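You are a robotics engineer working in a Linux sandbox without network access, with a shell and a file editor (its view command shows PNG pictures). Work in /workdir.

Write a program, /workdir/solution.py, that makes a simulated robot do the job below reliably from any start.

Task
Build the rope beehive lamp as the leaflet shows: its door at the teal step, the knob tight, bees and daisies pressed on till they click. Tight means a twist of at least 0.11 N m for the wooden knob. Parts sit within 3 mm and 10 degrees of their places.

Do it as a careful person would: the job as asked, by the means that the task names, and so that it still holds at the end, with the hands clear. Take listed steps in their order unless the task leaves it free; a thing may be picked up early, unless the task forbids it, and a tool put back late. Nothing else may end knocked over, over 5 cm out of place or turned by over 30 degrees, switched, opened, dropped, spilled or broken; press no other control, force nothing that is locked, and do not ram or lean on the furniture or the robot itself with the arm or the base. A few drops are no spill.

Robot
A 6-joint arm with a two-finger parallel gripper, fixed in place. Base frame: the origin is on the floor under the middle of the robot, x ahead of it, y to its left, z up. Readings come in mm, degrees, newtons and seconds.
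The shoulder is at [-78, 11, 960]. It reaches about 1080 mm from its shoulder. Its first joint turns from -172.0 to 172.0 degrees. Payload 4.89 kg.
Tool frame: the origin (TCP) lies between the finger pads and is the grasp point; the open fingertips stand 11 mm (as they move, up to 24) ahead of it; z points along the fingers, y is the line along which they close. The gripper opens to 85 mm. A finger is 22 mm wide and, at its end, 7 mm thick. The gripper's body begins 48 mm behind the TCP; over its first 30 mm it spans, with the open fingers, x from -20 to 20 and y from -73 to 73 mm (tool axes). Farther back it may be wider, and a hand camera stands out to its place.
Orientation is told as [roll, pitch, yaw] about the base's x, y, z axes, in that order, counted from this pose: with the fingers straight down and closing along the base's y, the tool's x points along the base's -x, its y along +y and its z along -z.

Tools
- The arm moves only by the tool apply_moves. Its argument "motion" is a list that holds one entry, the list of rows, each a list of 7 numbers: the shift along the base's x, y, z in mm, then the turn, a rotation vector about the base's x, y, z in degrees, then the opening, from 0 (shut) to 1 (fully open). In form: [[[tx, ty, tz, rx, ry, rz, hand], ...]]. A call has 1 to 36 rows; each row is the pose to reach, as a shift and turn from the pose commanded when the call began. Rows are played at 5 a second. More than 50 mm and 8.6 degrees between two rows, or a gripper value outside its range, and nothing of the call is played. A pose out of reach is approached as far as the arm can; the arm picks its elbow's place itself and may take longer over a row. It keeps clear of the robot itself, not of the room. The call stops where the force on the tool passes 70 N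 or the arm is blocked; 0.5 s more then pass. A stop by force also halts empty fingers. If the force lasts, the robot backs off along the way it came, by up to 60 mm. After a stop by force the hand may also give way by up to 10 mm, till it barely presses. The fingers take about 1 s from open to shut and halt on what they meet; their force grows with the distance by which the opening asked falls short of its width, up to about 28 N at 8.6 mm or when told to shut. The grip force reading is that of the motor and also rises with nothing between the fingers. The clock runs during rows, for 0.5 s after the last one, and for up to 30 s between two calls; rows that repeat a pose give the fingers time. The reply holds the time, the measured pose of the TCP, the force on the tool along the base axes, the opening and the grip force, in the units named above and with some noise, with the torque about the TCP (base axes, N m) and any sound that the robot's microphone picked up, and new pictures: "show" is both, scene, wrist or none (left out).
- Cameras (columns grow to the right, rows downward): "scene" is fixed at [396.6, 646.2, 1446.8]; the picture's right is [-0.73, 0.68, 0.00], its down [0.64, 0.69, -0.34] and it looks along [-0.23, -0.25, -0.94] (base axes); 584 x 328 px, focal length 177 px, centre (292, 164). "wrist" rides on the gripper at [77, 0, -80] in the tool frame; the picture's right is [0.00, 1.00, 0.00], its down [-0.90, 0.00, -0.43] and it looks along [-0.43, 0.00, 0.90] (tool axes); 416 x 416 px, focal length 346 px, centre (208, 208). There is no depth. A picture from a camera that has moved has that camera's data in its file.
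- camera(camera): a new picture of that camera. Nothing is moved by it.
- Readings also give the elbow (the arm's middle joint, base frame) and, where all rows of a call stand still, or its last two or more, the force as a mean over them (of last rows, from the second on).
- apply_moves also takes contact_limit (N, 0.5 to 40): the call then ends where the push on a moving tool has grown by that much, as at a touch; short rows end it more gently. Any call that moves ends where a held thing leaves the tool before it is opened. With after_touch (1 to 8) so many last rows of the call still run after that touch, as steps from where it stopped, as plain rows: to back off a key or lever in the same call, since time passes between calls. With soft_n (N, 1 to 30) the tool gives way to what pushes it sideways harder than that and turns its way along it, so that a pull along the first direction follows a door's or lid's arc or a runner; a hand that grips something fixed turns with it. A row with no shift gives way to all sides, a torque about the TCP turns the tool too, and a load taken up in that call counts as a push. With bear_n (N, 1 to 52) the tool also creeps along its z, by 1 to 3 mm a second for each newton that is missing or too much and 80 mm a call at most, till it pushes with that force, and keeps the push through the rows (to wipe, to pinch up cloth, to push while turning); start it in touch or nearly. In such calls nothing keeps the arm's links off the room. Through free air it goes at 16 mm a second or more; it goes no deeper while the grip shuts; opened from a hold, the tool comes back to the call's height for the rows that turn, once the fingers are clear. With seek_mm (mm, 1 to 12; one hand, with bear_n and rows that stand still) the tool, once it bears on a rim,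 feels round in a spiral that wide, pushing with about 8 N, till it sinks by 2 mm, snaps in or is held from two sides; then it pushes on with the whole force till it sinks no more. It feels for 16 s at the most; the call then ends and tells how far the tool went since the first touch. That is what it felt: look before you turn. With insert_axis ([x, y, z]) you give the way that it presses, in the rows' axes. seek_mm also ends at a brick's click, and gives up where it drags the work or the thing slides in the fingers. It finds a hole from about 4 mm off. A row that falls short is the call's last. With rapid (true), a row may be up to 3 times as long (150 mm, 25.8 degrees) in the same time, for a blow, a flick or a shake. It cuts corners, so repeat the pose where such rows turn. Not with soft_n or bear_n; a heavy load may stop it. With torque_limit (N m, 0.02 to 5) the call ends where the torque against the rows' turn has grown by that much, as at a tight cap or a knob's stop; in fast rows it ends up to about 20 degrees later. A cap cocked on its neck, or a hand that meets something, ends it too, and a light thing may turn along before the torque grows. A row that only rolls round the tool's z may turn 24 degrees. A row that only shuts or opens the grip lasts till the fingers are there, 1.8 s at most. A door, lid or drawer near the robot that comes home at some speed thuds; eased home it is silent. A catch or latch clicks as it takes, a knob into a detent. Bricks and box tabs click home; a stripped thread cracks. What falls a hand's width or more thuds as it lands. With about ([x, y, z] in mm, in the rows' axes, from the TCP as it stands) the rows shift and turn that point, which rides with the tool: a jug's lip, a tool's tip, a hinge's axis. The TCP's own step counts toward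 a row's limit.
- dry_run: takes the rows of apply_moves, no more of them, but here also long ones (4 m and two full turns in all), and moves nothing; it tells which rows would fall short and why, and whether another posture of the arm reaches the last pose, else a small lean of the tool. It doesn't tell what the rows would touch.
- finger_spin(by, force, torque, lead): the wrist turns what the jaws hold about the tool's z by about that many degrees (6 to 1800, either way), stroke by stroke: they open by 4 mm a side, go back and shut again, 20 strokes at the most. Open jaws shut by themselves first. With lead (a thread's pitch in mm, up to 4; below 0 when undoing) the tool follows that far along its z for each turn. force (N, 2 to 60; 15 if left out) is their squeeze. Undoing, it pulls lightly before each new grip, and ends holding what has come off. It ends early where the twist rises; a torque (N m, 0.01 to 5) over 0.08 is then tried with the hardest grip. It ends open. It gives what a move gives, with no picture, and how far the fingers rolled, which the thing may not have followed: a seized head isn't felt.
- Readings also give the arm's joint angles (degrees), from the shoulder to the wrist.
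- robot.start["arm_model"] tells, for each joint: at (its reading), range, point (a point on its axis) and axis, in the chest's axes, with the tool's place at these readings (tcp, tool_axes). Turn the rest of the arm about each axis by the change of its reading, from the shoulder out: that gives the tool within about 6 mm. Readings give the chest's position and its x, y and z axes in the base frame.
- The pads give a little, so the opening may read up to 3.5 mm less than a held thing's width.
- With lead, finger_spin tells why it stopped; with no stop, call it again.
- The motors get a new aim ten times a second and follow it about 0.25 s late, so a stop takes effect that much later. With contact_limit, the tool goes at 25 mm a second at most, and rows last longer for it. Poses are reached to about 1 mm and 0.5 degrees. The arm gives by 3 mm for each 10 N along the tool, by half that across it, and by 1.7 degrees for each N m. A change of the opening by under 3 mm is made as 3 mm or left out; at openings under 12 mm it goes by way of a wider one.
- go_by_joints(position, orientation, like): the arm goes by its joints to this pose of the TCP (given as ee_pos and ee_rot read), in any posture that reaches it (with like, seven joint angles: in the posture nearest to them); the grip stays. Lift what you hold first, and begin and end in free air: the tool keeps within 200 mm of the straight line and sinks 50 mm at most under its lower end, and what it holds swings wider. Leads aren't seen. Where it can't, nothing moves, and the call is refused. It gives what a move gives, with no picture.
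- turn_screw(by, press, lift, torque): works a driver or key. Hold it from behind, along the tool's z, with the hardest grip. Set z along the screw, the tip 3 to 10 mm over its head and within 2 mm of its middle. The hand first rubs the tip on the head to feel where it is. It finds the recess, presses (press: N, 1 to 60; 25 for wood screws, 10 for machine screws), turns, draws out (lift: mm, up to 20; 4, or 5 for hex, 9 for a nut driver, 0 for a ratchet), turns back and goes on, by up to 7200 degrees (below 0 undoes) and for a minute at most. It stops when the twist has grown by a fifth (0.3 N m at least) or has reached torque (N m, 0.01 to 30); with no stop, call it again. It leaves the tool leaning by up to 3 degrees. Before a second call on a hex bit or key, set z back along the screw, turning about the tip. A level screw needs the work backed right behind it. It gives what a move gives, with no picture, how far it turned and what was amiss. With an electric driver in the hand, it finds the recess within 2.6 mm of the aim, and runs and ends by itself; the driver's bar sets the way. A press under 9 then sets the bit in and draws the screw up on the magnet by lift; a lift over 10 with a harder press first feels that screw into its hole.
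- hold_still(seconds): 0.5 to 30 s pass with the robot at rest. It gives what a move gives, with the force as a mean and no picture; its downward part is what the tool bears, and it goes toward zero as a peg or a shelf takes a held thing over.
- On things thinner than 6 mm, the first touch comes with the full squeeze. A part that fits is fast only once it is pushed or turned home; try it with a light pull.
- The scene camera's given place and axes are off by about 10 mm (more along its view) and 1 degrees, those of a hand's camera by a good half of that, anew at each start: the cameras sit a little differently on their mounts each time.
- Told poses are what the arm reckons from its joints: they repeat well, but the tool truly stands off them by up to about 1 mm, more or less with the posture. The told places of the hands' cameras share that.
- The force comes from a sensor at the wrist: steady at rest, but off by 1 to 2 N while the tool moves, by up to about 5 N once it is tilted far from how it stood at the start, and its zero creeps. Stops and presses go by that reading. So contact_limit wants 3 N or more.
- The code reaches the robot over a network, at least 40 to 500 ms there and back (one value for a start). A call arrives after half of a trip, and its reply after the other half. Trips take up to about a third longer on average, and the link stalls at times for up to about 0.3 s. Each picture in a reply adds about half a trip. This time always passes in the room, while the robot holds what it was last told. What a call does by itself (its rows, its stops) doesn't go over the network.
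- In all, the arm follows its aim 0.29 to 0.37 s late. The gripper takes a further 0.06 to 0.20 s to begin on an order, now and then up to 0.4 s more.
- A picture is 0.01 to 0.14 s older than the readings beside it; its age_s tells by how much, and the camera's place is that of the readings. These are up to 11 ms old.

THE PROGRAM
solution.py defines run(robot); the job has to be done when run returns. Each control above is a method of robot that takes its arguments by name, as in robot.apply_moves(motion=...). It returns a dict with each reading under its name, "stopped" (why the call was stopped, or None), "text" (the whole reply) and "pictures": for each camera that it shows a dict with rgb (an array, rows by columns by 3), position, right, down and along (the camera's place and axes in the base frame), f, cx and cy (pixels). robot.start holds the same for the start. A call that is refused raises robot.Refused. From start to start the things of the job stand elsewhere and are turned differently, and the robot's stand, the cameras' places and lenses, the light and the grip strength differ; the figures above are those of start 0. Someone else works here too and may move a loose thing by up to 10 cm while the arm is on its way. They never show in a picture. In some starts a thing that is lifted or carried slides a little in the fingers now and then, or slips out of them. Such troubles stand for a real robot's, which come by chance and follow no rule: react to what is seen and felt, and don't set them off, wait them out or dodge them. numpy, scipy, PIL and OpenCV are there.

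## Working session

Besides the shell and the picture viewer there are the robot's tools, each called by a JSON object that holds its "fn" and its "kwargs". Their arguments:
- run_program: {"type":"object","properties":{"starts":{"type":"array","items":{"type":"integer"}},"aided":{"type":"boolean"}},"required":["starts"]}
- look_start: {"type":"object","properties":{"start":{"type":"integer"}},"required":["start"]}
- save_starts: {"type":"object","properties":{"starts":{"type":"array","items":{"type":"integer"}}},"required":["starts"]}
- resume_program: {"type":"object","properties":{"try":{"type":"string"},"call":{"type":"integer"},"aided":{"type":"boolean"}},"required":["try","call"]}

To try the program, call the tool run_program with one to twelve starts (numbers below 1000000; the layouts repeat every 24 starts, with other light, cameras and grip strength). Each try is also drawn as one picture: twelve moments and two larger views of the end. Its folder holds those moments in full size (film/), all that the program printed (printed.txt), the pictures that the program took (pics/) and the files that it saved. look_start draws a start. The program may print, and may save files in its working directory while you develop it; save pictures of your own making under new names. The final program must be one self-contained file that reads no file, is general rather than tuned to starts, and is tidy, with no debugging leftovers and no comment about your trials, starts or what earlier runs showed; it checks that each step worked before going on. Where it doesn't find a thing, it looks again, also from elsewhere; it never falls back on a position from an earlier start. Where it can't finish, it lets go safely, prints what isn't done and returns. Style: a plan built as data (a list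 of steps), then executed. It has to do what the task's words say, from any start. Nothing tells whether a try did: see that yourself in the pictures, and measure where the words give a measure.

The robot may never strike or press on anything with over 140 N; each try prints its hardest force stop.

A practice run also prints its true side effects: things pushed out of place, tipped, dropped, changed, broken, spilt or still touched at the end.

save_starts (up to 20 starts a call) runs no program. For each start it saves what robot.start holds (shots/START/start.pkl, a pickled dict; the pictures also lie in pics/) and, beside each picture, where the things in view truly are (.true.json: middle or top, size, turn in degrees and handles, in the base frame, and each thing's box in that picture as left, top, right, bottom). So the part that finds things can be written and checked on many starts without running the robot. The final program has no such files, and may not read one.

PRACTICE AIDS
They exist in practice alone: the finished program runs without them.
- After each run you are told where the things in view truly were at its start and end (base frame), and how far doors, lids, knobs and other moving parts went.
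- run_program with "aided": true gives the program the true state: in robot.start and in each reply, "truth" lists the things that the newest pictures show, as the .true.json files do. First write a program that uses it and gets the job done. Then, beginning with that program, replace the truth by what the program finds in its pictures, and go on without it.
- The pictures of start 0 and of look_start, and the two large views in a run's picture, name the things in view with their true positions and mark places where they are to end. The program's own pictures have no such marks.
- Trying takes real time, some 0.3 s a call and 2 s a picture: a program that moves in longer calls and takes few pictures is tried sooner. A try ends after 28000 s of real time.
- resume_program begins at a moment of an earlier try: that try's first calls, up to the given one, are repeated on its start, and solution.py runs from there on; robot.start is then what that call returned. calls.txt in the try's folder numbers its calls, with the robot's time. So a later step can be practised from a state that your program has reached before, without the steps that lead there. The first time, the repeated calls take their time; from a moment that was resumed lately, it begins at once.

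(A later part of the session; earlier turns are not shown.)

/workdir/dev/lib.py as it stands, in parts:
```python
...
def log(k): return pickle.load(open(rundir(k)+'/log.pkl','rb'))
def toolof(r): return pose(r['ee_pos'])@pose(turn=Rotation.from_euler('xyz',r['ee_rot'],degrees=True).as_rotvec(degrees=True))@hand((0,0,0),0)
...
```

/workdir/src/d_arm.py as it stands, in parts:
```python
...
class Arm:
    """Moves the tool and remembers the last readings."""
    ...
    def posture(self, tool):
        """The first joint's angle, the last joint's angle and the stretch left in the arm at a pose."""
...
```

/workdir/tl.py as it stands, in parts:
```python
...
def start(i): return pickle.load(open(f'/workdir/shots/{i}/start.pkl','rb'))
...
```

```bash
cd /workdir && sed -n 1,420p src/e_job.py
```

```text
# ---------------------------------------------------------------- the job

TRAVEL_HEIGHT = 215.0       # of the TCP over the table, clear of the finished lamp
SURVEY_HEIGHT = 300.0
SURVEY = [(230, 0), (230, 240), (60, 210), (40, -210), (230, -240), (60, -420), (230, -460), (230, 460), (60, 420),
          (360, 200), (360, -200), (60, 0)]     # from the base: towards the robot, and to its left
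# Tool poses for the calibration: turn, lean, and the TCP's place from the base (ahead, left, up).
FAR_LOOKS = [(0, 0, -110, 90, 230), (0, 0, -110, -90, 230), (-50, 22, -170, 0, 190), (-100, 0, -20, 0, 220),
             (25, 22, -150, 0, 190), (80, 0, -60, 0, 220)]
NEAR_LOOKS = [(70, 0, -60, 0, 110), (-70, 0, -60, 0, 110)]
SEARCH = [(0, 0), (1.3, 0), (-1.3, 0), (0, 1.3), (0, -1.3), (2.6, 0), (-2.6, 0), (4, 0), (-4, 0)]     # tool x, y
ATTEMPTS = 4


@dataclass
class Grip:
    """A part in the fingers."""
    kind: Kind
    frame: np.ndarray           # in the tool's frame
    origin: np.ndarray          # where it was taken from
    seen: np.ndarray = None     # its pose in the tool's frame by the last picture alone


def grasp_of(kind, heading, lean):
    """The tool's pose in the frame of the part that it grips."""
    return hand((0, 0, kind.tips + 5), heading, lean) @ pose((0, 0, 5 - tip_reach(kind.width)))


def body_of(kind):
    """Points on a cylinder round the part."""
    return turned([(kind.radius, 0), (kind.radius, kind.height)])


class Workshop:
    """What is known of the table, and the skills that the plan's steps call on."""

    def __init__(self, robot):
        self.arm = Arm(robot)
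        self.base = None
        self.table = None
        self.loose = []
        self.done = []
        self.held = None        # the gripped part, with its frame in the tool's frame

    # -- knowing the table

    def ahead(self):
        """The direction from the robot to the base."""
        return bearing(self.base[:3, 3] - self.arm.shoulder)

    def seat(self, step):
        return self.base @ pose(step.seat)

    def lamp_pillars(self, post=True):
        """The lamp as it stands, as upright cylinders."""
        lamp = [(0, 0, BASE_RADIUS, 0), *[(x, y, 4, z + PIN_HEIGHT) for x, y, z in STEMS]]
        lamp += [(0, 0, 8.5, STUD_HEIGHT)] if post else []
        lamp += [(*step.seat[:2], step.kind.radius, step.seat[2] + step.kind.height) for step in self.done]
        tops = carry(self.base, [(x, y, top) for x, y, _, top in lamp])
        return [(x, y, radius, top) for (x, y, top), (_, _, radius, _) in zip(tops, lamp)]

    def pillars(self, without=None, post=True):
        """The things on the table as upright cylinders."""
        return np.array(self.lamp_pillars(post) + [
            (*part.frame[:2, 3], part.kind.radius, part.frame[2, 3] + part.kind.height)
            for part in self.loose if part is not without])

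    def overhead(self, tool, height=TRAVEL_HEIGHT):
        return self.arm.within_reach(raised(tool, self.table + height - tool[2, 3]))

    def travel(self, tool, height=TRAVEL_HEIGHT):
        """Takes the empty hand up and across to above this pose."""
        here = self.arm.aim
        rise = [self.overhead(here)] if here[2, 3] < self.table + TRAVEL_HEIGHT - 5 else []
        self.arm.move(*rise, self.overhead(tool, height))

    def viewpoint(self, target, heading, lean, distance):
        """The tool pose that puts a point in the middle of the hand camera's picture."""
        return self.arm.within_reach(hand(target, heading, lean) @ pose(-carry(self.arm.mount, (0, 0, distance))))

    def fly(self, tool):
        """Goes to a high pose, rising first and sinking last."""
        level = max(self.arm.aim[2, 3], tool[2, 3] + 80)
        self.arm.move(*[self.arm.within_reach(raised(end, level - end[2, 3])) for end in (self.arm.aim, tool)], tool)

    def seek_base(self):
        """Finds the base in any picture, swinging the arm round if need be, and confirms it from above."""
        arm = self.arm
        home = arm.aim
        for swing in (0, 30, -30, -60, 60, 90, -90):
            about = pose(arm.shoulder, (0, 0, swing)) @ pose(-arm.shoulder)
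            if abs(arm.posture(home)[0] + swing) > 165:
                continue
            arm.move(home)
            arm.move(about @ home)
            for camera in ("scene", "wrist"):
                view = arm.look(camera)
                guess = find_base(view, np.arange(400, min(view.camera[2, 3], home[2, 3]) - 100, 20))
                if guess is None or arm.posture(hand(guess[:3, 3], 0))[2] < -50:
                    continue
                self.fly(self.viewpoint(guess[:3, 3], bearing(guess[:3, 3] - arm.shoulder), 0, 380))
                base = find_base(arm.look(), guess[2, 3] + np.arange(-60, 61, 10))
                if base is not None:
                    return base
                self.fly(home)
        raise Trouble("the base is not to be seen")

    def measure_base(self):
        """Looks at the base from several sides to calibrate the hand camera and fix the table's height."""
        arm = self.arm
        for _ in range(3):
            base, mount, views = self.seek_base(), arm.mount, []
            ahead = bearing(base[:3, 3] - arm.shoulder)
            for looks in (FAR_LOOKS, NEAR_LOOKS):
                for turn, lean, *place in looks:
                    tool = arm.within_reach(flat(base[:3, 3], ahead + turn) @ hand(place, 0, lean))
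                    arm.move(*[raised(end, 60) for end in (arm.aim, tool) if end[2, 3] < base[2, 3] + 150], tool)
                    views.append(arm.look())
                mount, base, miss = calibrate(views, mount, base)
                _say('calib', (inv(arm.mount) @ mount)[:3, 3], turn_of(inv(arm.mount) @ mount), base[:3, 3], yaw_of(base), miss)
                if miss > 0.9:
                    break
            else:
                arm.mount, self.base, self.table = mount, base, base[2, 3] - BASE_HEIGHT
                _note(mount=mount, table=self.table)
                return
        raise Trouble("the views of the base do not agree")

    def track_base(self, view):
        """Brings the base's pose up to date from a picture; tells whether it was about where expected."""
        seats = [step.seat[:2] for step in self.done]
        outlines = BASE_OUTLINES + [outline for outline, centre in zip(SOCKET_OUTLINES + PEG_OUTLINES, SOCKETS + PEGS)
                                    if centre not in seats]
        for step in self.done:
            view.hide(carry(self.seat(step), body_of(step.kind)))
        base, share = max((fit(view, outlines, self.base @ flat((0, 0, 0), turn), reaches=(12, 8, 5, 3, 2))
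                           for turn in (0, -5, 5)), key=lambda result: result[1])
        _say('  base', (inv(self.base) @ base)[:3, 3], '%.2f' % yaw_of(inv(self.base) @ base), '%.2f' % share)
        if share > 0.7:
            self.base = flat(base[:3, 3], yaw_of(base))
        return share > 0.7

    def refind_base(self):
        """Looks for the base from above, after it may have been moved."""
        for turn, distance in ((0, 380), (-50, 400), (50, 400)):
            self.travel(self.viewpoint(self.base[:3, 3], self.ahead() + turn, 0, distance), distance - 80)
            view = self.arm.look()
            base = find_base(view, [self.base[2, 3]])
            if base is not None:
                _say('  refind', (inv(self.base) @ base)[:3, 3], '%.2f' % yaw_of(inv(self.base) @ base))
                self.base = base
                if self.track_base(view):
                    return
        raise Trouble("the base is not to be seen")

    def scan(self):
        """Brings the list of loose parts up to date from a picture; gives those that it shows."""
        view = self.arm.look()
        for x, y, radius, top in self.lamp_pillars():
            view.hide(turned([(radius, self.table), (radius, top)], (x, y)))
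        seen = []
        for part in sorted(find_parts(view, self.table), key=lambda part: -part.merit):
            if all(gap(part.frame, other.frame) > 14 for other in seen):
                seen.append(part)
        missed = [part for part in self.loose if all(gap(part.frame, other.frame) > 14 for other in seen)]
        self.loose = seen + [part for part in missed if np.linalg.norm((part.frame - view.camera)[:2, 3]) > 200
                             or not view.sees(view.project(carry(part.frame, body_of(part.kind))), 15).all()]
        _say('  scan', ' '.join('%s %.2f' % (p.kind.name.split()[0], p.merit) for p in seen), '| lost', [p.kind.name for p in missed if p not in self.loose])
        return seen

    def survey(self, wanted):
        """Looks over the table till all these kinds of parts are listed."""
        distance = np.hypot(*(self.base[:3, 3] - self.arm.shoulder)[:2])
        for back, side in SURVEY:
            heading = self.ahead() + np.degrees(side / distance)
            self.travel(hand(self.arm.shoulder + (distance - back) * towards(heading), heading), SURVEY_HEIGHT)
            self.scan()
            listed = [part.kind for part in self.loose]
            if all(listed.count(kind) >= wanted.count(kind) for kind in wanted):
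                return

    # -- taking a part

    def headings(self, step, part):
        """The ways to grip a part: (lean, heading in its frame, headings allowed in the base's frame)."""
        kind = step.kind
        any_way = np.arange(0, 360, 15.0)
        if kind is LIGHT:
            inward = bearing(-np.array(step.seat))
            return [(10, heading, inward + np.arange(-30, 31, 10)) for heading in any_way]
        if kind is KNOB:
            return [(0, heading, any_way) for heading in any_way]
        options = any_way if kind in (DAISY, TOP) else (0.0, 180.0)
        return [(lean, heading, heading + np.arange(kind.symmetry) * 360 / kind.symmetry)
                for heading in options for lean in (0, 8, -8)]

    def cost(self, tool, points, pillars):
        """How awkward a pose is: out of reach, close to things, or with the camera towards the leaflet."""
        if not (self.arm.reaches(tool) and self.arm.reaches(raised(tool, 45))):
            return np.inf
        room = clearance(carry(tool, points), pillars)
        leaflet = self.base[:3, 3] + 220 * towards(self.ahead())
        distance = np.linalg.norm(((tool @ self.arm.mount)[:3, 3] - leaflet)[:2])
        return max(0, 8 - room) ** 2 + 0.02 * max(0, 500 - distance) + 0.01 * abs(self.arm.posture(tool)[1])

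    def choose_grasp(self, step, part):
        """The cheapest way to grip a part and fit it: (cost, grasp, heading in the base's frame)."""
        kind = step.kind
        round_table, round_lamp = self.pillars(part), self.pillars(post=step.seat[:2] != (0, 0))
        open_hand, shut_hand = self.arm.hand_points(kind.gape), self.arm.hand_points(kind.width + 8)
        seat = raised(self.seat(step), self.free_slide(step))
        best, fitting = (np.inf, None, None), {}
        for lean, heading, choices in self.headings(step, part):
            grasp = grasp_of(kind, heading, lean)
            taking = self.cost(part.frame @ grasp, open_hand, round_table) + abs(lean)
            for choice in choices if taking < best[0] else ():
                key = (lean, round(choice) % 360)
                if key not in fitting:
                    outward = bearing(step.seat) - choice if any(step.seat[:2]) else 180
                    fitting[key] = (self.cost(seat @ grasp_of(kind, choice, lean), shut_hand, round_lamp)
                                    + 0.1 * abs(wrap(outward - 180)))
                if taking + fitting[key] < best[0]:
                    best = (taking + fitting[key], grasp, choice)
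        return best

    def free_slide(self, step):
        """How far over its seat a coil must be let go, because the post would meet the gripper's palm."""
        if step.kind.family != "coil":
            return 0.0
        return max(0.0, STUD_HEIGHT + 3 - PALM_DEPTH - grasp_of(step.kind, 0, 0)[2, 3] - step.seat[2])

    def refit(self, part, view):
        """Brings a loose part's pose up to date from a picture; tells whether it was seen."""
        frame, share = fit(view, OUTLINES[part.kind.family], part.frame)
        _say('  refit', (inv(part.frame) @ frame)[:3, 3], '%.2f' % yaw_of(inv(part.frame) @ frame), '%.2f' % share)
        if share > 0.55:
            part.frame = flat(frame[:3, 3], yaw_of(frame if part.kind.symmetry else part.frame))
        return share > 0.55

    def spot(self, step):
        """Goes over the handiest loose part for this step and finds it afresh."""
        for _ in range(5):
            if all(part.kind is not step.kind for part in self.loose):
                self.survey([step.kind])
            parts = [part for part in self.loose if part.kind is step.kind]
            if not parts:
                break
            part = min(parts, key=lambda part: self.choose_grasp(step, part)[0])
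            self.travel(hand(part.frame[:3, 3], bearing(part.frame[:3, 3] - self.arm.shoulder)) @ pose((30, 0, 0)))
            seen = [other for other in self.scan() if other.kind is step.kind]
            if seen:
                return min(seen, key=lambda other: gap(other.frame, part.frame))
            self.loose = [other for other in self.loose if other is not part]
        raise Trouble(f"no {step.kind.name} is to be seen")

    def draw_nearer(self, part):
        """Takes a coil that lies too far away by its rope and slides it towards the robot."""
        kind, arm = part.kind, self.arm
        inward = bearing(arm.shoulder - part.frame[:3, 3])
        pillars = self.pillars(part)
        rim = circle(kind.radius, self.table)
        shifts = [length * towards(inward + turn) for length in (70, 100, 130) for turn in range(-60, 61, 15)]

        def merit(shift):
            room = min(clearance(rim + np.r_[(part.frame[:3, 3] + share * shift)[:2], 0], pillars)
                       for share in (0.25, 0.5, 0.75, 1))
            stretch = arm.posture(hand(part.frame[:3, 3] + shift + (0, 0, 75), 0))[2]
            return 3 * min(room, 12) + min(stretch, 30) - 0.05 * np.linalg.norm(shift)

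        shift = max(shifts, key=merit)
        sides = [side for side in inward + np.arange(-45, 46, 5)
                 if abs(wrap(side - yaw_of(part.frame), 180)) > 40
                 and (kind is not DOOR or abs(wrap(side - yaw_of(part.frame) + 90)) > 38)]
        side = min(sides, key=lambda angle: abs(angle - inward))
        spot = part.frame[:3, 3] + (kind.radius - ROPE_RADIUS) * towards(side) + (0, 0, ROPE_RADIUS)
        grips = [pose(spot, -lean * towards(side - 90)) @ hand((0, 0, 0), side + turn) @ pose((0, 0, -19.5))
                 for lean in range(0, 25, 4) for turn in (90, -90)]
        grips = [grip for grip in grips if arm.reaches(grip) and arm.reaches(grip @ pose((0, 0, -30)))]
        if not grips:
            raise Trouble(f"the {kind.name} is out of reach")
        grip = grips[0]
        _say('draw', shift, tilt_of(grip))
        self.travel(grip)
        arm.set_opening(30)
        arm.move(grip @ pose((0, 0, -30)))
        if arm.feel(grip, 5, 3):
            raise Trouble("the fingers met something beside the rope")
        arm.set_opening(0)
        arm.feel(pose(shift) @ grip, 8, 5)
        arm.set_opening(30)
        arm.move(arm.aim @ pose((0, 0, -30)))
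        part.frame = pose(shift) @ part.frame

    def take(self, step):
        """Finds a part for this step and grips it."""
        kind, arm = step.kind, self.arm
        part = self.spot(step)
        cost, grasp, heading = self.choose_grasp(step, part)
        if grasp is None and kind.family == "coil":
            self.draw_nearer(part)
            part = self.spot(step)
            cost, grasp, heading = self.choose_grasp(step, part)
        if grasp is None:
            raise Trouble(f"the {kind.name} is out of reach")
        _say('take', step.name, part.frame[:3, 3], '%.0f' % yaw_of(part.frame), 'cost %.1f' % cost, 'lean %.0f' % tilt_of(grasp), heading)
        self.travel(part.frame @ grasp)
        arm.set_opening(kind.gape)
        arm.move(raised(part.frame @ grasp, kind.height + 10))
        if not self.refit(part, arm.look()):
            raise Trouble(f"the {kind.name} is not where it was")
        if arm.feel(part.frame @ grasp, 5, 4):
            raise Trouble(f"the fingers met something beside the {kind.name}")
        arm.set_opening(kind.squeeze)
        view = arm.look()
        centred = pose(-arm.tool[:3, 1] * (inv(arm.tool) @ part.frame)[1, 3]) @ part.frame
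        frame, share = fit(view, close_outlines(kind), centred, (1, 0.5, 0.01, 0.01, 0.01, 10), (5, 3, 2))
        _say('  grip', arm.opening, arm.reply['finger_force'], (inv(arm.tool) @ part.frame)[:3, 3], (inv(arm.tool) @ frame)[:3, 3], '%.2f' % yaw_of(inv(part.frame) @ frame), '%.2f' % share)
        if not max(kind.width - 4, kind.squeeze + 0.7) < arm.opening < kind.width + 4 or share < 0.3:
            raise Trouble(f"the fingers missed the {kind.name}")
        arm.dropped = False
        self.loose.remove(part)
        frame = flat(frame[:3, 3], yaw_of(frame if kind.symmetry else part.frame))
        spare = heading - yaw_of(grasp @ inv(hand((0, 0, 0), 0)))
        self.held = Grip(kind, inv(arm.tool) @ frame @ flat((0, 0, 0), -spare), frame)
        self.held.seen = self.in_hand(view)[0]

    # -- bringing it to its seat

    def over_seat(self, step, height, offset=(0, 0)):
        """The tool pose that puts the held part this high over its seat."""
        return pose((*offset, height)) @ self.seat(step) @ inv(self.held.frame)

    def height_over_seat(self, step):
        return (inv(self.seat(step)) @ self.arm.tool @ self.held.frame)[2, 3]

    def entry(self, step):
        """How far over its seat a part first meets the socket, pin or post."""
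        if step.seat[:2] == (0, 0):
            return STUD_HEIGHT - step.seat[2]
        return SOCKET_DEPTH if step.kind is LIGHT else PIN_HEIGHT

    def carry_to(self, goal):
        """Carries the held part to a pose, no higher than the things on the way call for."""
        arm = self.arm
        points = np.vstack([self.arm.hand_points(arm.opening), carry(self.held.frame, body_of(self.held.kind))])
        pillars = self.pillars()
        route = [raised(arm.aim, 25)] + arm.way(raised(arm.aim, 25), goal, 20)
        levels = np.array([tool[2, 3] + lift_needed(carry(tool, points), pillars, 12) for tool in route])
        levels = np.maximum(levels, np.maximum(np.r_[levels[1:], 0], np.r_[0, levels[:-1]]))
        levels = np.minimum(np.maximum.accumulate(levels), np.maximum.accumulate(levels[::-1])[::-1])
        arm.move(*[arm.within_reach(raised(tool, level - tool[2, 3])) for tool, level in zip(route, levels)], goal)

    def in_hand(self, view):
        """The held part's pose in the tool's frame by this picture, and the share that confirms it."""
        held = self.held
        before = held.frame if held.seen is None else held.seen
        slack = (5, 5, 5, 5, 5, 8 if held.kind.symmetry else 0.01)
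        frame, share = fit(view, close_outlines(held.kind), view.tool @ before, slack, (12, 8, 5, 3, 2, 2))
        return inv(view.tool) @ frame, share

    def sight(self, step):
        """Measures the held part and the base in one picture; tells whether the base is where expected."""
        arm, kind, held = self.arm, step.kind, self.held
        view = arm.look()
        seen, share = self.in_hand(view)
        slide = seen @ inv(held.seen)
        _say('  held', (seen - held.seen)[:3, 3], turn_of(slide), '%.2f' % share, arm.opening)
        _note(held=held.frame, seen=held.seen, kind=kind.name)
        if share < 0.45:
            raise Trouble(f"the {kind.name} has shifted in the fingers")
        middle = [[0, 0, kind.height / 2]]
        shift = np.linalg.norm(view.project(carry(view.tool @ seen, middle)) - view.project(carry(view.tool @ held.seen, middle)))
        _say('    shift %.1f px' % shift)
        if shift > 2.5 or np.linalg.norm(turn_of(slide)) > 5:
            held.frame, held.seen = slide @ held.frame, seen
        frame = view.tool @ held.frame
        if kind.family == "coil":
            for angle in range(0, 360, 15):
                view.hide(carry(frame @ flat((0, 0, 0), angle),
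                                turned([(ROPE_RADIUS + 2, 2), (ROPE_RADIUS + 2, 14)], (kind.radius - ROPE_RADIUS, 0))))
            view.hide(carry(frame, np.vstack([oblong(kind.radius, 6, z) for z in (0, COIL_HEIGHT)])))
            view.hide(carry(frame, np.vstack([oblong(12, 12, z) for z in (0, COIL_HEIGHT)])))
        else:
            view.hide(carry(frame, body_of(kind)))
        return self.track_base(view)

    def touch_down(self, step, offset=(0, 0)):
        """Lowers the held part till it bears on something; gives its height over the seat."""
        arm, entry, floor = self.arm, self.entry(step), self.free_slide(step)
        offset = arm.aim[:2, :2] @ offset
        if self.height_over_seat(step) < entry + 2:
            arm.move(raised(arm.aim, entry + 3 - self.height_over_seat(step)), pace=10)
        arm.move(self.over_seat(step, entry + 3, offset))
        if entry - floor < 25 or not arm.feel(self.over_seat(step, floor + 5, offset), 5, 3):
            arm.feel(self.over_seat(step, floor or -2.5, offset), 4, 1)
        _say('  lower', offset, (inv(self.seat(step)) @ arm.tool @ self.held.frame)[:3, 3], arm.force)
        return self.height_over_seat(step)

    def let_go(self):
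        self.arm.set_opening(max(self.held.kind.width + 5, min(self.held.kind.gape, self.arm.opening + 9)))
        self.held = None

    # -- the ways of fitting

    def set_in(self, step):
        """Lowers a part into its socket or down the post, feeling for the way in."""
        for offset in SEARCH:
            if self.touch_down(step, offset) < self.free_slide(step) + 2.8:
                return self.let_go()
        raise Trouble(f"the {step.kind.name} does not go onto its seat")

    def press_on(self, step):
        """Finds the pin with the part's hole and presses till it clicks."""
        arm = self.arm
        arm.sounds = ""
        for _ in range(3):
            if self.touch_down(step) > 2.5:
                arm.play([arm.aim] * 5, bear_n=14, seek_mm=3.5)
                _say('  seek', (inv(self.seat(step)) @ arm.tool @ self.held.frame)[:3, 3], arm.force, arm.sounds)
            for _ in range(8):
```

```bash
cd /workdir && sed -n 420,540p src/e_job.py && cat dev/rec.py dev/lib.py dev/sum.py dev/show.py dev/slips.py
```

```text
            for _ in range(8):
                if "snap" in arm.sounds or not -3 < self.height_over_seat(step) < 4.5:
                    break
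                arm.play([raised(arm.aim, -1.5)] * 3)
                _say('  press', '%.2f' % self.height_over_seat(step), arm.force, arm.sounds)
            if "snap" in arm.sounds:
                return self.let_go()
            arm.move(raised(arm.aim, self.entry(step) + 12 - self.height_over_seat(step)), pace=5)
            self.line_up(step)
        raise Trouble(f"the {step.kind.name} does not click")

    def screw_on(self, step):
        """Starts the knob on its thread, runs it down and tightens it."""
        arm = self.arm
        for offset in SEARCH:
            if self.touch_down(step, offset) < self.entry(step) + 1.5:
                arm.play([arm.aim @ pose(turn=(0, 0, angle)) for angle in (0, 0, 5, 10, 15, 20)], bear_n=5)
                self.held.frame = self.held.frame @ flat((0, 0, 0), 20)
                if arm.feel(raised(arm.aim, 5), 3.5, 1):
                    break
        else:
            raise Trouble("the knob does not catch on its thread")
        knob = self.held.frame
        self.held = None
        self.tighten(knob)

    def tighten(self, knob):
        arm = self.arm
        for _ in range(5):
            reply = arm.spin(by=900, lead=THREAD_PITCH, torque=0.05, force=20)
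            _say('  spin', (inv(self.base) @ arm.tool @ knob)[:3, 3], reply['stopped'])
            if reply["stopped"]:
                break
        arm.move(arm.aim @ pose(turn=(0, 0, -40)))
        zero = arm.twist()
        arm.set_opening(0)
        for stroke in range(24):
            arm.play([raised(arm.aim, -2.5 if stroke == 12 else 0) @ pose(turn=(0, 0, 3))] * 3)
            _say('  twist', arm.reply['wrist_torque'][2], zero, arm.force)
            if arm.reply["wrist_torque"][2] - zero > 1.5 * KNOB_TORQUE and arm.twist() - zero > 1.4 * KNOB_TORQUE:
                return arm.set_opening(KNOB.gape)
        raise Trouble("the knob does not come tight")

    def inspect(self, step):
        """Draws the hand away and checks in a picture that the part sits in its place."""
        arm, kind = self.arm, step.kind
        arm.move(arm.within_reach(raised(arm.aim, max(kind.height + 12, self.entry(step) - self.free_slide(step) + 12))))
        view = arm.look()
        self.done.append(step)
        mask = view.mask.copy()
        found = self.track_base(view)
        view.mask = mask
        frame, share = fit(view, OUTLINES[kind.family], self.seat(step), (0.5, 0.5, 10, 1, 1, 10))
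        miss = inv(self.seat(step)) @ frame
        _say('  inspect', miss[:3, 3], turn_of(miss), '%.2f' % share, arm.sounds)
        if not found:
            self.refind_base()

    def line_up(self, step):
        """Brings the held part over its seat, following the base if that has been moved."""
        for _ in range(3):
            self.carry_to(self.over_seat(step, self.entry(step) + 12))
            if self.sight(step):
                return
            self.refind_base()
        raise Trouble("the base is not where it was")

    def perform(self, step):
        self.take(step)
        self.line_up(step)
        getattr(self, step.action)(step)
        self.inspect(step)

    def recover(self):
        """Puts back what the fingers still hold, and raises the hand."""
        arm, held = self.arm, self.held
        try:
            if held is not None and not arm.dropped:
                self.carry_to(raised(held.origin @ inv(held.frame), 15))
                arm.feel(raised(arm.aim, -25), 4, 2)
        except Trouble as trouble:
            print(trouble)
        self.held = None
        arm.set_opening(max(arm.opening + 9, 30) if arm.opening < 45 else FULL_OPENING)
        arm.move(self.overhead(arm.aim))
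        self.scan()

    def complete(self, step):
        """Performs a step, trying again after trouble."""
        for _ in range(ATTEMPTS):
            try:
                return self.perform(step)
            except Trouble as trouble:
                _say('TROUBLE', step.name, trouble)
                print(f"{step.name}: {trouble}")
                self.recover()
        raise Trouble(f"the {step.name} could not be fitted")


def run(robot):
    shop = Workshop(robot)
    try:
        shop.measure_base()
        shop.survey([step.kind for step in PLAN])
        for step in PLAN:
            shop.complete(step)
        shop.refind_base()
    except Trouble as trouble:
        print(f"Stopped: {trouble}. Not done:", ", ".join(step.name for step in PLAN if step not in shop.done))


# ---- development only: recorder
import pickle as _pk
_LOG = []
class _Rec:
    def __init__(s, r):
        s._r = r; s.start = r.start; s.Refused = r.Refused; _LOG.append(('start', {}, dict(r.start)))
    def __getattr__(s, n):
        def f(**k):
            r = getattr(s._r, n)(**k); _LOG.append((n, k, dict(r))); return r
        return f
def _say(*a):
    _LOG.append(('say', {}, ' '.join(str(x) for x in a)))
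def _note(**k):
    _LOG.append(('note', {}, k))
_run = run
def run(robot):
    np.set_printoptions(precision=2, suppress=True, linewidth=160)
    try:
        _run(_Rec(robot))
    finally:
        _pk.dump(_LOG, open('log.pkl', 'wb'))
import pickle,glob,sys,numpy as np,cv2
np.set_printoptions(precision=2,suppress=True,linewidth=160)
import types
S=types.ModuleType('S'); sys.modules['S']=S
exec(compile(''.join(open(f).read() for f in sorted(glob.glob('/workdir/src/*.py'))),'src','exec'),S.__dict__)
globals().update({k:v for k,v in S.__dict__.items() if not k.startswith('__')})
def rundir(k): return sorted(glob.glob('/workdir/runs/*'+k+'*'))[-1]
def log(k): return pickle.load(open(rundir(k)+'/log.pkl','rb'))
def toolof(r): return pose(r['ee_pos'])@pose(turn=Rotation.from_euler('xyz',r['ee_rot'],degrees=True).as_rotvec(degrees=True))@hand((0,0,0),0)
def sheet(ims,n=4,size=416,path='/workdir/m.png'):
    ims=[cv2.resize(np.ascontiguousarray(i[:,:,::-1]).clip(0,255).astype(np.uint8),(size,size*i.shape[0]//i.shape[1]),interpolation=cv2.INTER_AREA if size<i.shape[1] else cv2.INTER_CUBIC) for i in ims]
    ims+=[ims[0]*0]*(-len(ims)%n); cv2.imwrite(path,np.vstack([np.hstack(ims[i:i+n]) for i in range(0,len(ims),n)]))
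def pics(L):
    out=[];last=None
    for i,(n,k,r) in enumerate(L):
        if n!='say' and 'ee_pos' in r: last=r
        if n=='camera': out.append(dict(i=i,pic=r['pictures'][k['camera']],cam=k['camera'],tool=toolof(last),opening=last['opening'],truth=r.get('truth'),after=L[i+1][2] if i+1<len(L) and L[i+1][0]=='say' else ''))
    return out
def draw(view,outlines,frame,box=None,S=4,reach=2):
    if box is None:
        c=view.project(frame[:3,3]+[0,0,10]).round().astype(int); box=(c[0]-55,c[1]-55,110)
    x,y,w=box; x=int(np.clip(x,0,view.size[0]-w)); y=int(np.clip(y,0,view.size[1]-w))
    crop=view.rgb[y:y+w,x:x+w]; im=cv2.resize((crop*min(2,230/np.percentile(crop,99))).clip(0,255).astype(np.uint8),None,fx=S,fy=S,interpolation=cv2.INTER_CUBIC)
    for o in outlines:
        for p in trace(view,o,frame)[1]: cv2.circle(im,tuple((((p-[x,y]+.5)*S-.5)*16).astype(int)),14,(255,0,0),-1,cv2.LINE_AA,4)
    return im

def told_mount(s): return inv(toolof(s))@camera_of(s['pictures']['wrist'])
KINDS = {'battery tea light': LIGHT, 'wooden daisy': DAISY, 'resin bee': BEE, 'wooden knob': KNOB, **{k.name.replace(' ', ' rope '): k for k in COILS}}
def pics(L):
    out=[];last=None
    for i,(n,k,r) in enumerate(L):
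        if n not in('say','note') and 'ee_pos' in r: last=r
        if n=='camera':
            nxt=[r2 for n2,k2,r2 in L[i+1:i+2] if n2=='say']
            out.append(dict(i=i,pic=r['pictures'][k['camera']],cam=k['camera'],tool=toolof(last),opening=last['opening'],truth=r.get('truth'),after=nxt[0] if nxt else ''))
    return out
def mount_of(L): return [r['mount'] for n,k,r in L if n=='note' and 'mount' in r][0]
import sys; sys.path.insert(0,'/workdir/dev')
from lib import *
import os
for d in sorted(glob.glob('/workdir/runs/'+sys.argv[1]+'*'),key=lambda d:int(d.split('start')[-1])):
    L=pickle.load(open(d+'/log.pkl','rb')); says=[r for n,k,r in L if n=='say']; step=''
    print('==',os.path.basename(d),[s for s in says if s.startswith('calib')][-1][:110])
    for s in says:
        w=s.split()
        if w[0]=='take': step=' '.join(w[1:4])
        flag = w[0] in('TROUBLE','refind','seek','draw') or (w[0]=='shift' and float(w[1])>2.5) or (w[0]=='lower' and not s.split('[')[1].replace('-','').replace(' ','').startswith('0.0.]')) or (w[0]=='base' and float(w[-1])<.75) or (w[0]=='scan' and not s.endswith('[]'))
        if flag: print('   ',step[:14],'|',(s.strip() if w[0]!='scan' else s[s.index('| lost'):])[:130])
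import pickle,sys,glob
d=sorted(glob.glob('/workdir/runs/*'+sys.argv[1]+'*'))[-1] if len(sys.argv)>1 else sorted(glob.glob('/workdir/runs/*'))[-1]
print(d)
for n,k,r in pickle.load(open(d+'/log.pkl','rb')):
    if n=='say': print(r)
import sys; sys.path.insert(0,'/workdir/dev')
from lib import *
import os
for d in sorted(glob.glob('/workdir/runs/'+sys.argv[1]+'*'),key=lambda d:int(d.split('start')[-1])):
    L=pickle.load(open(d+'/log.pkl','rb')); last=None
    for i,(n,k,r) in enumerate(L):
        if n=='say' and r.startswith('take'): take=r; t0=None
        if n=='say' and r.startswith('  grip'): t0=last['t']; p0=np.array(last['ee_pos'])
        if n=='apply_moves' and r['stopped'] and 'left the tool' in r['stopped']:
            print(os.path.basename(d),take[5:50],r['stopped'][:18],'of',len(k['motion'][0]),'dt %.1f'%(r['t']-t0),'moved',(np.array(r['ee_pos'])-p0).round(),[l for l in r['text'].splitlines() if 'heard' in l])
        if n not in('say','note') and 'ee_pos' in r: last=r
```

```bash
cd /workdir && ls runs runs/014 runs/014/* | head -80; nproc; free -g
```

```text
runs:
002_start1
004_start0
005_start0
006_start0
007_start0
008_start0
009_start0
010_start0
011_start1
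011_start2
011_start3
011_start4
012_start1
012_start2
013_start2
014_start1
014_start2
014_start3
014_start4
014_start5
014_start6
2
               total        used        free      shared  buff/cache   available
Mem:               3           0           3           0           0           3
Swap:              0           0           0ls: cannot access 'runs/014': No such file or directory
ls: cannot access 'runs/014/*': No such file or directory
```

```bash
cd /workdir && ls runs/014_start5 runs/014_start5/film && python3 dev/show.py 014_start5 | tail -60 && python3 dev/slips.py 01 && cat runs/014_start5/calls.txt | tail -5
```

```text
runs/014_start5:
calls.txt
film
film.png
log.pkl
pics
printed.txt
solution.py

runs/014_start5/film:
00_0s.png
01_36s.png
02_63s.png
03_101s.png
04_142s.png
05_188s.png
06_258s.png
07_324s.png
08_451s.png
09_710s.png
10_787s.png
11_917s.png
  refit [-0.09 -0.3  -0.  ] -0.10 0.80
  grip 18.9 34.3 [-0.44 -0.3  27.31] [-0.47  0.04 27.31] 1.06 0.78
  held [0.12 0.13 0.24] [-0.77  1.22 -0.43] 0.78 18.9
    shift 0.4 px
  base [-0.62 -0.29  0.  ] 0.23 0.92
  lower [0. 0.] [0.05 0.27 1.19] [-0.1  0.7  0.2]
  press 1.09 [-0.59  0.62  3.84] 
  press 0.99 [-1.56  0.48  6.26] 
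  press 0.89 [-2.21  0.43  8.59] 
  press -0.01 [-3.84  0.41 10.92] heard: snap
  base [ 0.12  0.02 -0.  ] 0.02 0.92
  inspect [-0.13 -0.04 -0.55] [ 0.05 -0.2  -0.24] 0.73 heard: snap
  scan bee 1.80 | lost []
take bee on the tall stem [499.8  170.62 739.29] 65 cost 12.3 lean 0 180.0
  refit [ 0.27 -0.32 -0.  ] -0.14 0.74
  grip 18.9 33.8 [ 0.33  0.25 26.91] [ 0.19 -0.   26.91] -0.22 0.76
TROUBLE bee on the tall stem the part slipped out of the fingers
  scan  | lost []
  scan  | lost []
  scan  | lost []
  scan  | lost []
  scan  | lost []
  scan  | lost []
  scan  | lost []
  scan  | lost []
  scan  | lost []
  scan  | lost []
  scan  | lost []
  scan  | lost []
  scan  | lost []
TROUBLE bee on the tall stem no bee is to be seen
  scan  | lost []
  scan  | lost []
  scan  | lost []
  scan  | lost []
  scan  | lost []
  scan  | lost []
  scan  | lost []
  scan  | lost []
  scan  | lost []
  scan  | lost []
  scan  | lost []
  scan  | lost []
  scan  | lost []
TROUBLE bee on the tall stem no bee is to be seen
  scan  | lost []
  scan  | lost []
  scan  | lost []
  scan  | lost []
  scan  | lost []
  scan  | lost []
  scan  | lost []
  scan  | lost []
  scan  | lost []
  scan  | lost []
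  scan  | lost []
  scan  | lost []
  scan  | lost []
TROUBLE bee on the tall stem no bee is to be seen
  scan  | lost []
014_start1 door coil (layer 1) [574.33 301.17 739.92] 72 stopped in row 7:  of 22 dt 2.4 moved [-27.  66.  54.] []
011_start4 top coil (layer 7) [593.03 434.2  738.62] -11 stopped in row 3:  of 7 dt 15.8 moved [ 0. -0. 83.] []
014_start5 door coil (layer 1) [ 546.95 -106.09  739.29] stopped in row 6:  of 22 dt 2.2 moved [22. 52. 46.] []
014_start5 bee on the tall stem [499.8  170.62 739.29] 6 stopped in row 7:  of 22 dt 2.3 moved [59. 10. 50.] []
014_start6 broad coil (layer 4) [770.19 -71.92 739.9 ] 1 stopped in row 10: of 25 dt 3.0 moved [-23. 144.  84.] []
419 912.0 s apply_moves
420 912.1 s camera
421 914.8 s apply_moves
422 916.4 s apply_moves
423 916.5 s camera
```

```bash
cd /workdir && python3 - <<'E'
import sys; sys.path.insert(0,'dev')
from lib import *
L=log('014_start5')
for i,(n,k,r) in enumerate(L):
    if n=='apply_moves' and r['stopped'] and 'left the tool' in r['stopped']:
        print(i); print(np.array(k['motion'][0]).round(1)); print(r['text'])
        j=i
for n,k,r in L[j:j+14]:
    if n=='camera':
        for t in r.get('truth') or []:
            if 'bee' in str(t.get('name','')): print(t)
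        print()
E
cat shots/0/pics/*wrist*.true.json | head -80
```

```text
177
[[  0.    0.   28.9   0.    0.    0.    0. ]
 [  4.6  11.2  32.7  -0.    0.    7.8   0. ]
 [  9.2  22.4  36.6  -0.    0.   15.6   0. ]
 [ 13.9  33.6  40.4  -0.    0.   23.4   0. ]
 [ 18.5  44.8  44.3  -0.1   0.   31.3   0. ]
 [ 23.1  56.   48.2  -0.1   0.   39.1   0. ]
 [ 27.7  67.2  52.   -0.1   0.   46.9   0. ]
 [ 32.3  78.4  55.9  -0.1   0.   54.7   0. ]
 [ 37.   89.6  59.8  -0.1   0.   62.5   0. ]
 [ 41.6 100.8  63.6  -0.1   0.   70.3   0. ]
 [ 46.2 112.   67.5  -0.2   0.   78.1   0. ]
 [ 50.8 123.2  71.3  -0.2   0.   86.    0. ]
 [ 55.5 134.4  75.2  -0.2  -0.   93.8   0. ]
 [ 60.1 145.6  79.1  -0.2  -0.  101.6   0. ]
 [ 64.7 156.8  82.9  -0.2  -0.  109.4   0. ]
 [ 69.3 168.   86.8  -0.2  -0.1 117.2   0. ]
 [ 73.9 179.2  90.6  -0.3  -0.1 125.    0. ]
 [ 78.6 190.4  94.5  -0.3  -0.1 132.8   0. ]
 [ 83.2 201.6  98.4  -0.3  -0.1 140.7   0. ]
 [ 87.8 212.8 102.2  -0.3  -0.2 148.5   0. ]
 [ 92.4 224.  106.1  -0.3  -0.2 156.3   0. ]
 [ 97.  235.2 110.   -0.3  -0.3 164.1   0. ]]
t: 215.2
ee_pos: [568.2, -53.9, 815.8]
ee_rot: [0.4, 0.2, -152.1]
contact_force: [-0.1, -0.4, 0.0]
wrist_torque: [0.04, -0.01, 0.0]
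opening: 0.0
finger_force: 27.4
joint angles: [-21.2, 19.7, 0.0, 121.0, 141.0, 90.1, 130.9]
elbow: [195.8, -44.9, 1360.1]
joints allow a turn about the tool's z of: [40.0, -300.0]
chest position: [0.0, -0.1, 959.9]
chest axes: [[1.0, 0.0001, 0.0], [-0.0001, 1.0, 0.0], [0.0, 0.0, 1.0]]
stopped in row 6: the held thing left the tool; the commanded pose is now the measured one
542
[[  0.    0.   28.7  -0.    0.   -0.    0. ]
 [  9.9   1.7  32.3  -0.   -0.    7.7   0. ]
 [ 19.9   3.4  36.   -0.   -0.   15.5   0. ]
 [ 29.8   5.1  39.7  -0.   -0.   23.2   0. ]
 [ 39.8   6.8  43.4  -0.   -0.   30.9   0. ]
 [ 49.7   8.5  47.   -0.   -0.1  38.7   0. ]
 [ 59.6  10.2  50.7  -0.   -0.1  46.4   0. ]
 [ 69.6  11.9  54.4   0.   -0.1  54.1   0. ]
 [ 79.5  13.6  58.    0.   -0.1  61.9   0. ]
 [ 89.5  15.3  61.7   0.   -0.1  69.6   0. ]
 [ 99.4  17.   65.4   0.   -0.1  77.4   0. ]
 [109.3  18.7  69.    0.   -0.1  85.1   0. ]
 [119.3  20.4  72.7   0.1  -0.1  92.8   0. ]
 [129.2  22.1  76.4   0.1  -0.2 100.6   0. ]
 [139.2  23.8 103.9   0.1  -0.2 108.3   0. ]
 [149.1  25.5 104.    0.1  -0.2 116.    0. ]
 [159.   27.2 104.    0.1  -0.2 123.8   0. ]
 [169.   28.9 104.    0.2  -0.2 131.5   0. ]
 [178.9  30.6 104.    0.2  -0.2 139.2   0. ]
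 [188.9  32.3 109.8   0.2  -0.2 147.    0. ]
 [198.8  34.  118.9   0.3  -0.2 154.7   0. ]
 [208.7  35.7 118.9   0.3  -0.2 162.4   0. ]]
t: 787.5
ee_pos: [558.6, 181.1, 816.3]
ee_rot: [-0.2, 0.0, -69.3]
contact_force: [-0.6, 0.2, 0.0]
wrist_torque: [-0.04, -0.07, 0.02]
opening: 0.0
finger_force: 24.9
joint angles: [5.4, 21.7, 0.0, 117.3, 138.9, 90.1, 74.7]
elbow: [215.9, 22.0, 1355.1]
joints allow a turn about the tool's z of: [100.0, -250.0]
chest position: [-0.1, -0.1, 959.9]
chest axes: [[1.0, 0.0, 0.0001], [0.0, 1.0, 0.0], [-0.0001, 0.0, 1.0]]
stopped in row 7: the held thing left the tool; the commanded pose is now the measured one
{'name': 'resin bee', 'centre': [690.0, 200.0, 824.0], 'size': [32.0, 19.0, 15.0], 'yaw': -94.0, 'tilt': 0, 'foot_top_z': [817.0, 832.0]}
{'name': 'resin bee', 'centre': [494.0, 91.0, 749.0], 'size': [32.0, 19.0, 15.0], 'yaw': -170.0, 'tilt': 90, 'foot_top_z': [737.0, 760.0]}
{'name': 'resin bee', 'centre': [702.0, 371.0, 809.0], 'size': [32.0, 19.0, 15.0], 'yaw': -94.0, 'tilt': 0, 'foot_top_z': [802.0, 817.0]}

{'name': 'resin bee', 'centre': [690.0, 200.0, 824.0], 'size': [32.0, 19.0, 15.0], 'yaw': -94.0, 'tilt': 0, 'foot_top_z': [817.0, 832.0]}
{'name': 'resin bee', 'centre': [494.0, 91.0, 749.0], 'size': [32.0, 19.0, 15.0], 'yaw': -170.0, 'tilt': 90, 'foot_top_z': [737.0, 760.0]}
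{'name': 'resin bee', 'centre': [702.0, 371.0, 809.0], 'size': [32.0, 19.0, 15.0], 'yaw': -94.0, 'tilt': 0, 'foot_top_z': [802.0, 817.0]}

{'name': 'resin bee', 'centre': [690.0, 200.0, 824.0], 'size': [32.0, 19.0, 15.0], 'yaw': -94.0, 'tilt': 0, 'foot_top_z': [817.0, 832.0]}
{'name': 'resin bee', 'centre': [494.0, 91.0, 749.0], 'size': [32.0, 19.0, 15.0], 'yaw': -170.0, 'tilt': 90, 'foot_top_z': [737.0, 760.0]}
{'name': 'resin bee', 'centre': [702.0, 371.0, 809.0], 'size': [32.0, 19.0, 15.0], 'yaw': -94.0, 'tilt': 0, 'foot_top_z': [802.0, 817.0]}

{'name': 'resin bee', 'centre': [690.0, 200.0, 824.0], 'size': [32.0, 19.0, 15.0], 'yaw': -94.0, 'tilt': 0, 'foot_top_z': [817.0, 832.0]}
{'name': 'resin bee', 'centre': [494.0, 91.0, 749.0], 'size': [32.0, 19.0, 15.0], 'yaw': -170.0, 'tilt': 90, 'foot_top_z': [737.0, 760.0]}
{'name': 'resin bee', 'centre': [702.0, 371.0, 809.0], 'size': [32.0, 19.0, 15.0], 'yaw': -94.0, 'tilt': 0, 'foot_top_z': [802.0, 817.0]}

{"time_s": 0.0, "things": [{"name": "wood slice base", "centre": [433.0, 716.0, 815.0], "size": [216.0, 216.0, 149.0], "yaw": -45.0, "tilt": 0, "foot_top_z": [740.0, 889.0], "box": [269, 364, 364, 416]}, {"name": "battery tea light", "centre": [557.0, 525.0, 756.0], "size": [28.0, 28.0, 32.0], "yaw": 34.0, "tilt": 0, "foot_top_z": [740.0, 772.0]}, {"name": "battery tea light", "centre": [54.0, 735.0, 756.0], "size": [28.0, 28.0, 32.0], "yaw": 13.0, "tilt": 0, "foot_top_z": [740.0, 772.0], "box": [390, 188, 416, 216]}, {"name": "door rope coil", "centre": [128.0, 819.0, 748.0], "size": [124.0, 123.0, 16.0], "yaw": -36.0, "tilt": 0, "foot_top_z": [740.0, 755.0], "box": [405, 240, 416, 286]}, {"name": "door rope coil", "centre": [626.0, 339.0, 748.0], "size": [124.0, 123.0, 16.0], "yaw": -67.0, "tilt": 0, "foot_top_z": [740.0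, 755.0]}, {"name": "wide rope coil", "centre": [218.0, 960.0, 748.0], "size": [120.0, 120.0, 16.0], "yaw": -25.0, "tilt": 0, "foot_top_z": [740.0, 755.0]}, {"name": "broad rope coil", "centre": [797.0, 633.0, 748.0], "size": [110.0, 110.0, 16.0], "yaw": 10.0, "tilt": 0, "foot_top_z": [740.0, 755.0]}, {"name": "middle rope coil", "centre": [305.0, 839.0, 748.0], "size": [96.0, 96.0, 16.0], "yaw": -41.0, "tilt": 0, "foot_top_z": [740.0, 755.0]}, {"name": "narrow rope coil", "centre": [610.0, 624.0, 748.0], "size": [78.0, 78.0, 16.0], "yaw": -35.0, "tilt": 0, "foot_top_z": [740.0, 755.0]}, {"name": "top rope coil", "centre": [220.0, 672.0, 748.0], "size": [58.0, 58.0, 16.0], "yaw": 16.0, "tilt": 0, "foot_top_z": [740.0, 755.0], "box": [307, 295, 333, 331]}, {"name": "wooden knob", "centre": [507.0, 590.0, 753.0], "size": [28.0, 28.0, 27.0], "yaw": -125.0, "tilt": 0, "foot_top_z": [740.0, 767.0]}, {"name": "resin bee", "centre": [445.0, 531.0, 747.0], "size": [32.0, 19.0, 15.0], "yaw": -146.0, "tilt": 0, "foot_top_z": [740.0, 755.0], "box": [214, 411, 227, 416]}, {"name": "resin bee", "centre": [371.0, 558.0, 747.0], "size": [32.0, 19.0, 15.0], "yaw": -173.0, "tilt": 0, "foot_top_z": [740.0, 755.0], "box": [234, 378, 247, 398]}, {"name": "resin bee", "centre": [522.0, 443.0, 747.0], "size": [32.0, 19.0, 15.0], "yaw": -111.0, "tilt": 0, "foot_top_z": [740.0, 755.0]}, {"name": "wooden daisy", "centre": [283.0, 590.0, 747.0], "size": [38.0, 36.0, 15.0], "yaw": 12.0, "tilt": 0, "foot_top_z": [740.0, 755.0], "box": [251, 334, 277, 354]}, {"name": "wooden daisy", "centre": [462.0, 470.0, 747.0], "size": [38.0, 36.0, 15.0], "yaw": -179.0, "tilt": 0, "foot_top_z": [740.0, 755.0]}]}
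```

```bash
cd /workdir && python3 - <<'E'
import sys; sys.path.insert(0,'dev')
from lib import *
L=log('014_start1')
class R: start=L[0][2]
A=Arm(R)
print(A.span,A.hand_length,A.wrist_length,A.offset,A.shoulder)
m=R.start['arm_model']; print(np.array(m['point']), np.array(m['axis']), m['range'], m['tcp'])
n_=0
for i,(n,k,r) in enumerate(L):
    if n=='say' and r.startswith('take wide'): print(r); n_+=1
    if n=='say' and r.startswith('TROUBLE'): print(r)
    if n_==1 and n=='apply_moves':
        t=toolof(r); print(i,len(k['motion'][0]),np.array(k['motion'][0][-1]),r['ee_pos'],r['ee_rot'],r['joint angles'],np.array(A.posture(t)),r['stopped'])
        if 'short' in r['text']: print(r['text'].splitlines()[-1])
# stretch vs elbow
rows=[]
for key in ['014_start%d'%s for s in range(1,7)]:
    L=log(key); R.start=L[0][2]; A=Arm(R)
    for n,k,r in L:
        if n=='apply_moves' and r['joint angles'][3]<35: rows.append((round(r['joint angles'][3],1),round(A.posture(toolof(r))[2],1),key[-1]))
print(sorted(set(rows))[:60])
E
```

```text
816.9510139360245 242.07871000000003 100.03784999999998 133.98656000000005 [ 60.1  -0.2 959.9]
[[ 60.    0.    0. ]
 [-38.7  96.5   0. ]
 [-38.7  96.5   0. ]
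 [ 94.   44.8 421.3]
 [351.3 307.8 286.1]
 [260.5 396.6 286.1]
 [330.4 468.1 186.1]] [[ 0.    0.    1.  ]
 [-0.71  0.7   0.  ]
 [ 0.    0.    0.  ]
 [-0.71  0.7   0.  ]
 [ 0.71 -0.7   0.  ]
 [-0.7  -0.71  0.  ]
 [-0.   -0.   -1.  ]] [[-170.0, 170.0], [-95.0, 112.0], [0.0, 0.0], [2.0, 164.0], [-66.0, 273.0], [-170.0, 170.0], [-175.0, 175.0]] [330.4, 468.1, 44.0]
TROUBLE door coil (layer 1) the part slipped out of the fingers
take wide coil (layer 3) [168.46 914.44 739.92] -25 cost 16.4 lean 8 180.0
259 17 [   3.77   12.78    0.01   -4.45    8.16 -108.13    0.37] [164.9, 876.3, 954.7] [0.4, 3.1, 36.0] [73.8, 71.2, 0.0, 3.5, 72.5, 87.8, 37.8] [73.84 37.8   0.41] None
chest axes: [[1.0, 0.0, 0.0], [0.0, 1.0, 0.0001], [0.0, -0.0001, 1.0]]
TROUBLE wide coil (layer 3) a move fell short
261 3 [ 0.    0.    0.    0.   -0.   -0.    0.47] [165.1, 876.4, 954.4] [0.4, 3.1, 36.0] [73.8, 71.2, 0.0, 3.6, 72.5, 87.8, 37.7] [73.83 37.79  0.37] None
262 3 [ -1.42 -11.92   0.22   0.    -0.    -0.     0.47] [163.4, 864.3, 954.6] [0.4, 3.1, 36.0] [73.7, 63.2, 0.0, 19.7, 80.6, 87.8, 37.6] [73.71 37.68 12.12] None
265 9 [ 0.2   8.28  0.1   2.54 -1.97 47.23  0.47] [163.8, 872.6, 954.4] [0.0, 0.1, 83.3] [74.4, 63.2, 0.0, 20.1, 83.3, 90.0, -8.9] [74.46 -8.84 12.28] None
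take wide coil (layer 3) [168.32 914.24 739.92] -25 cost 16.3 lean 8 180.0
TROUBLE wide coil (layer 3) a move fell short
take wide coil (layer 3) [168.23 914.75 739.92] -25 cost 16.3 lean 8 180.0
TROUBLE wide coil (layer 3) a move fell short
take wide coil (layer 3) [168.35 914.35 739.92] -25 cost 16.3 lean 8 180.0
TROUBLE wide coil (layer 3) a move fell short
[(2.2, np.float64(-0.0), '1'), (2.5, np.float64(-0.1), '1'), (2.5, np.float64(-0.0), '1'), (3.0, np.float64(0.2), '1'), (3.2, np.float64(0.2), '1'), (3.5, np.float64(0.4), '1'), (3.6, np.float64(0.4), '1'), (18.5, np.float64(10.5), '6'), (18.5, np.float64(10.6), '3'), (18.5, np.float64(10.8), '3'), (18.7, np.float64(11.1), '6'), (18.9, np.float64(10.9), '3'), (19.1, np.float64(11.4), '1'), (19.2, np.float64(11.4), '5'), (19.4, np.float64(11.4), '1'), (19.6, np.float64(12.2), '5'), (19.7, np.float64(11.9), '3'), (19.7, np.float64(12.1), '1'), (19.8, np.float64(12.3), '1'), (20.1, np.float64(12.3), '1'), (20.3, np.float64(12.9), '6'), (20.3, np.float64(13.0), '6'), (20.8, np.float64(13.2), '1'), (20.8, np.float64(13.2), '5'), (20.9, np.float64(13.4), '1'), (21.9, np.float64(14.9), '3'), (23.6, np.float64(17.3), '3'), (23.6, np.float64(17.5), '3'), (27.3, np.float64(23.1), '6'), (27.5, np.float64(23.2), '6'), (27.6, np.float64(23.6), '6'), (30.4, np.float64(28.4), '6'), (31.6, np.float64(30.9), '6'), (31.8, np.float64(31.0), '3'), (31.9, np.float64(31.8), '4'), (31.9, np.float64(31.9), '4'), (32.7, np.float64(33.0), '6'), (32.7, np.float64(33.1), '6'), (33.5, np.float64(34.6), '3'), (34.3, np.float64(35.9), '5'), (34.6, np.float64(36.9), '3'), (34.7, np.float64(37.1), '3')]
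```

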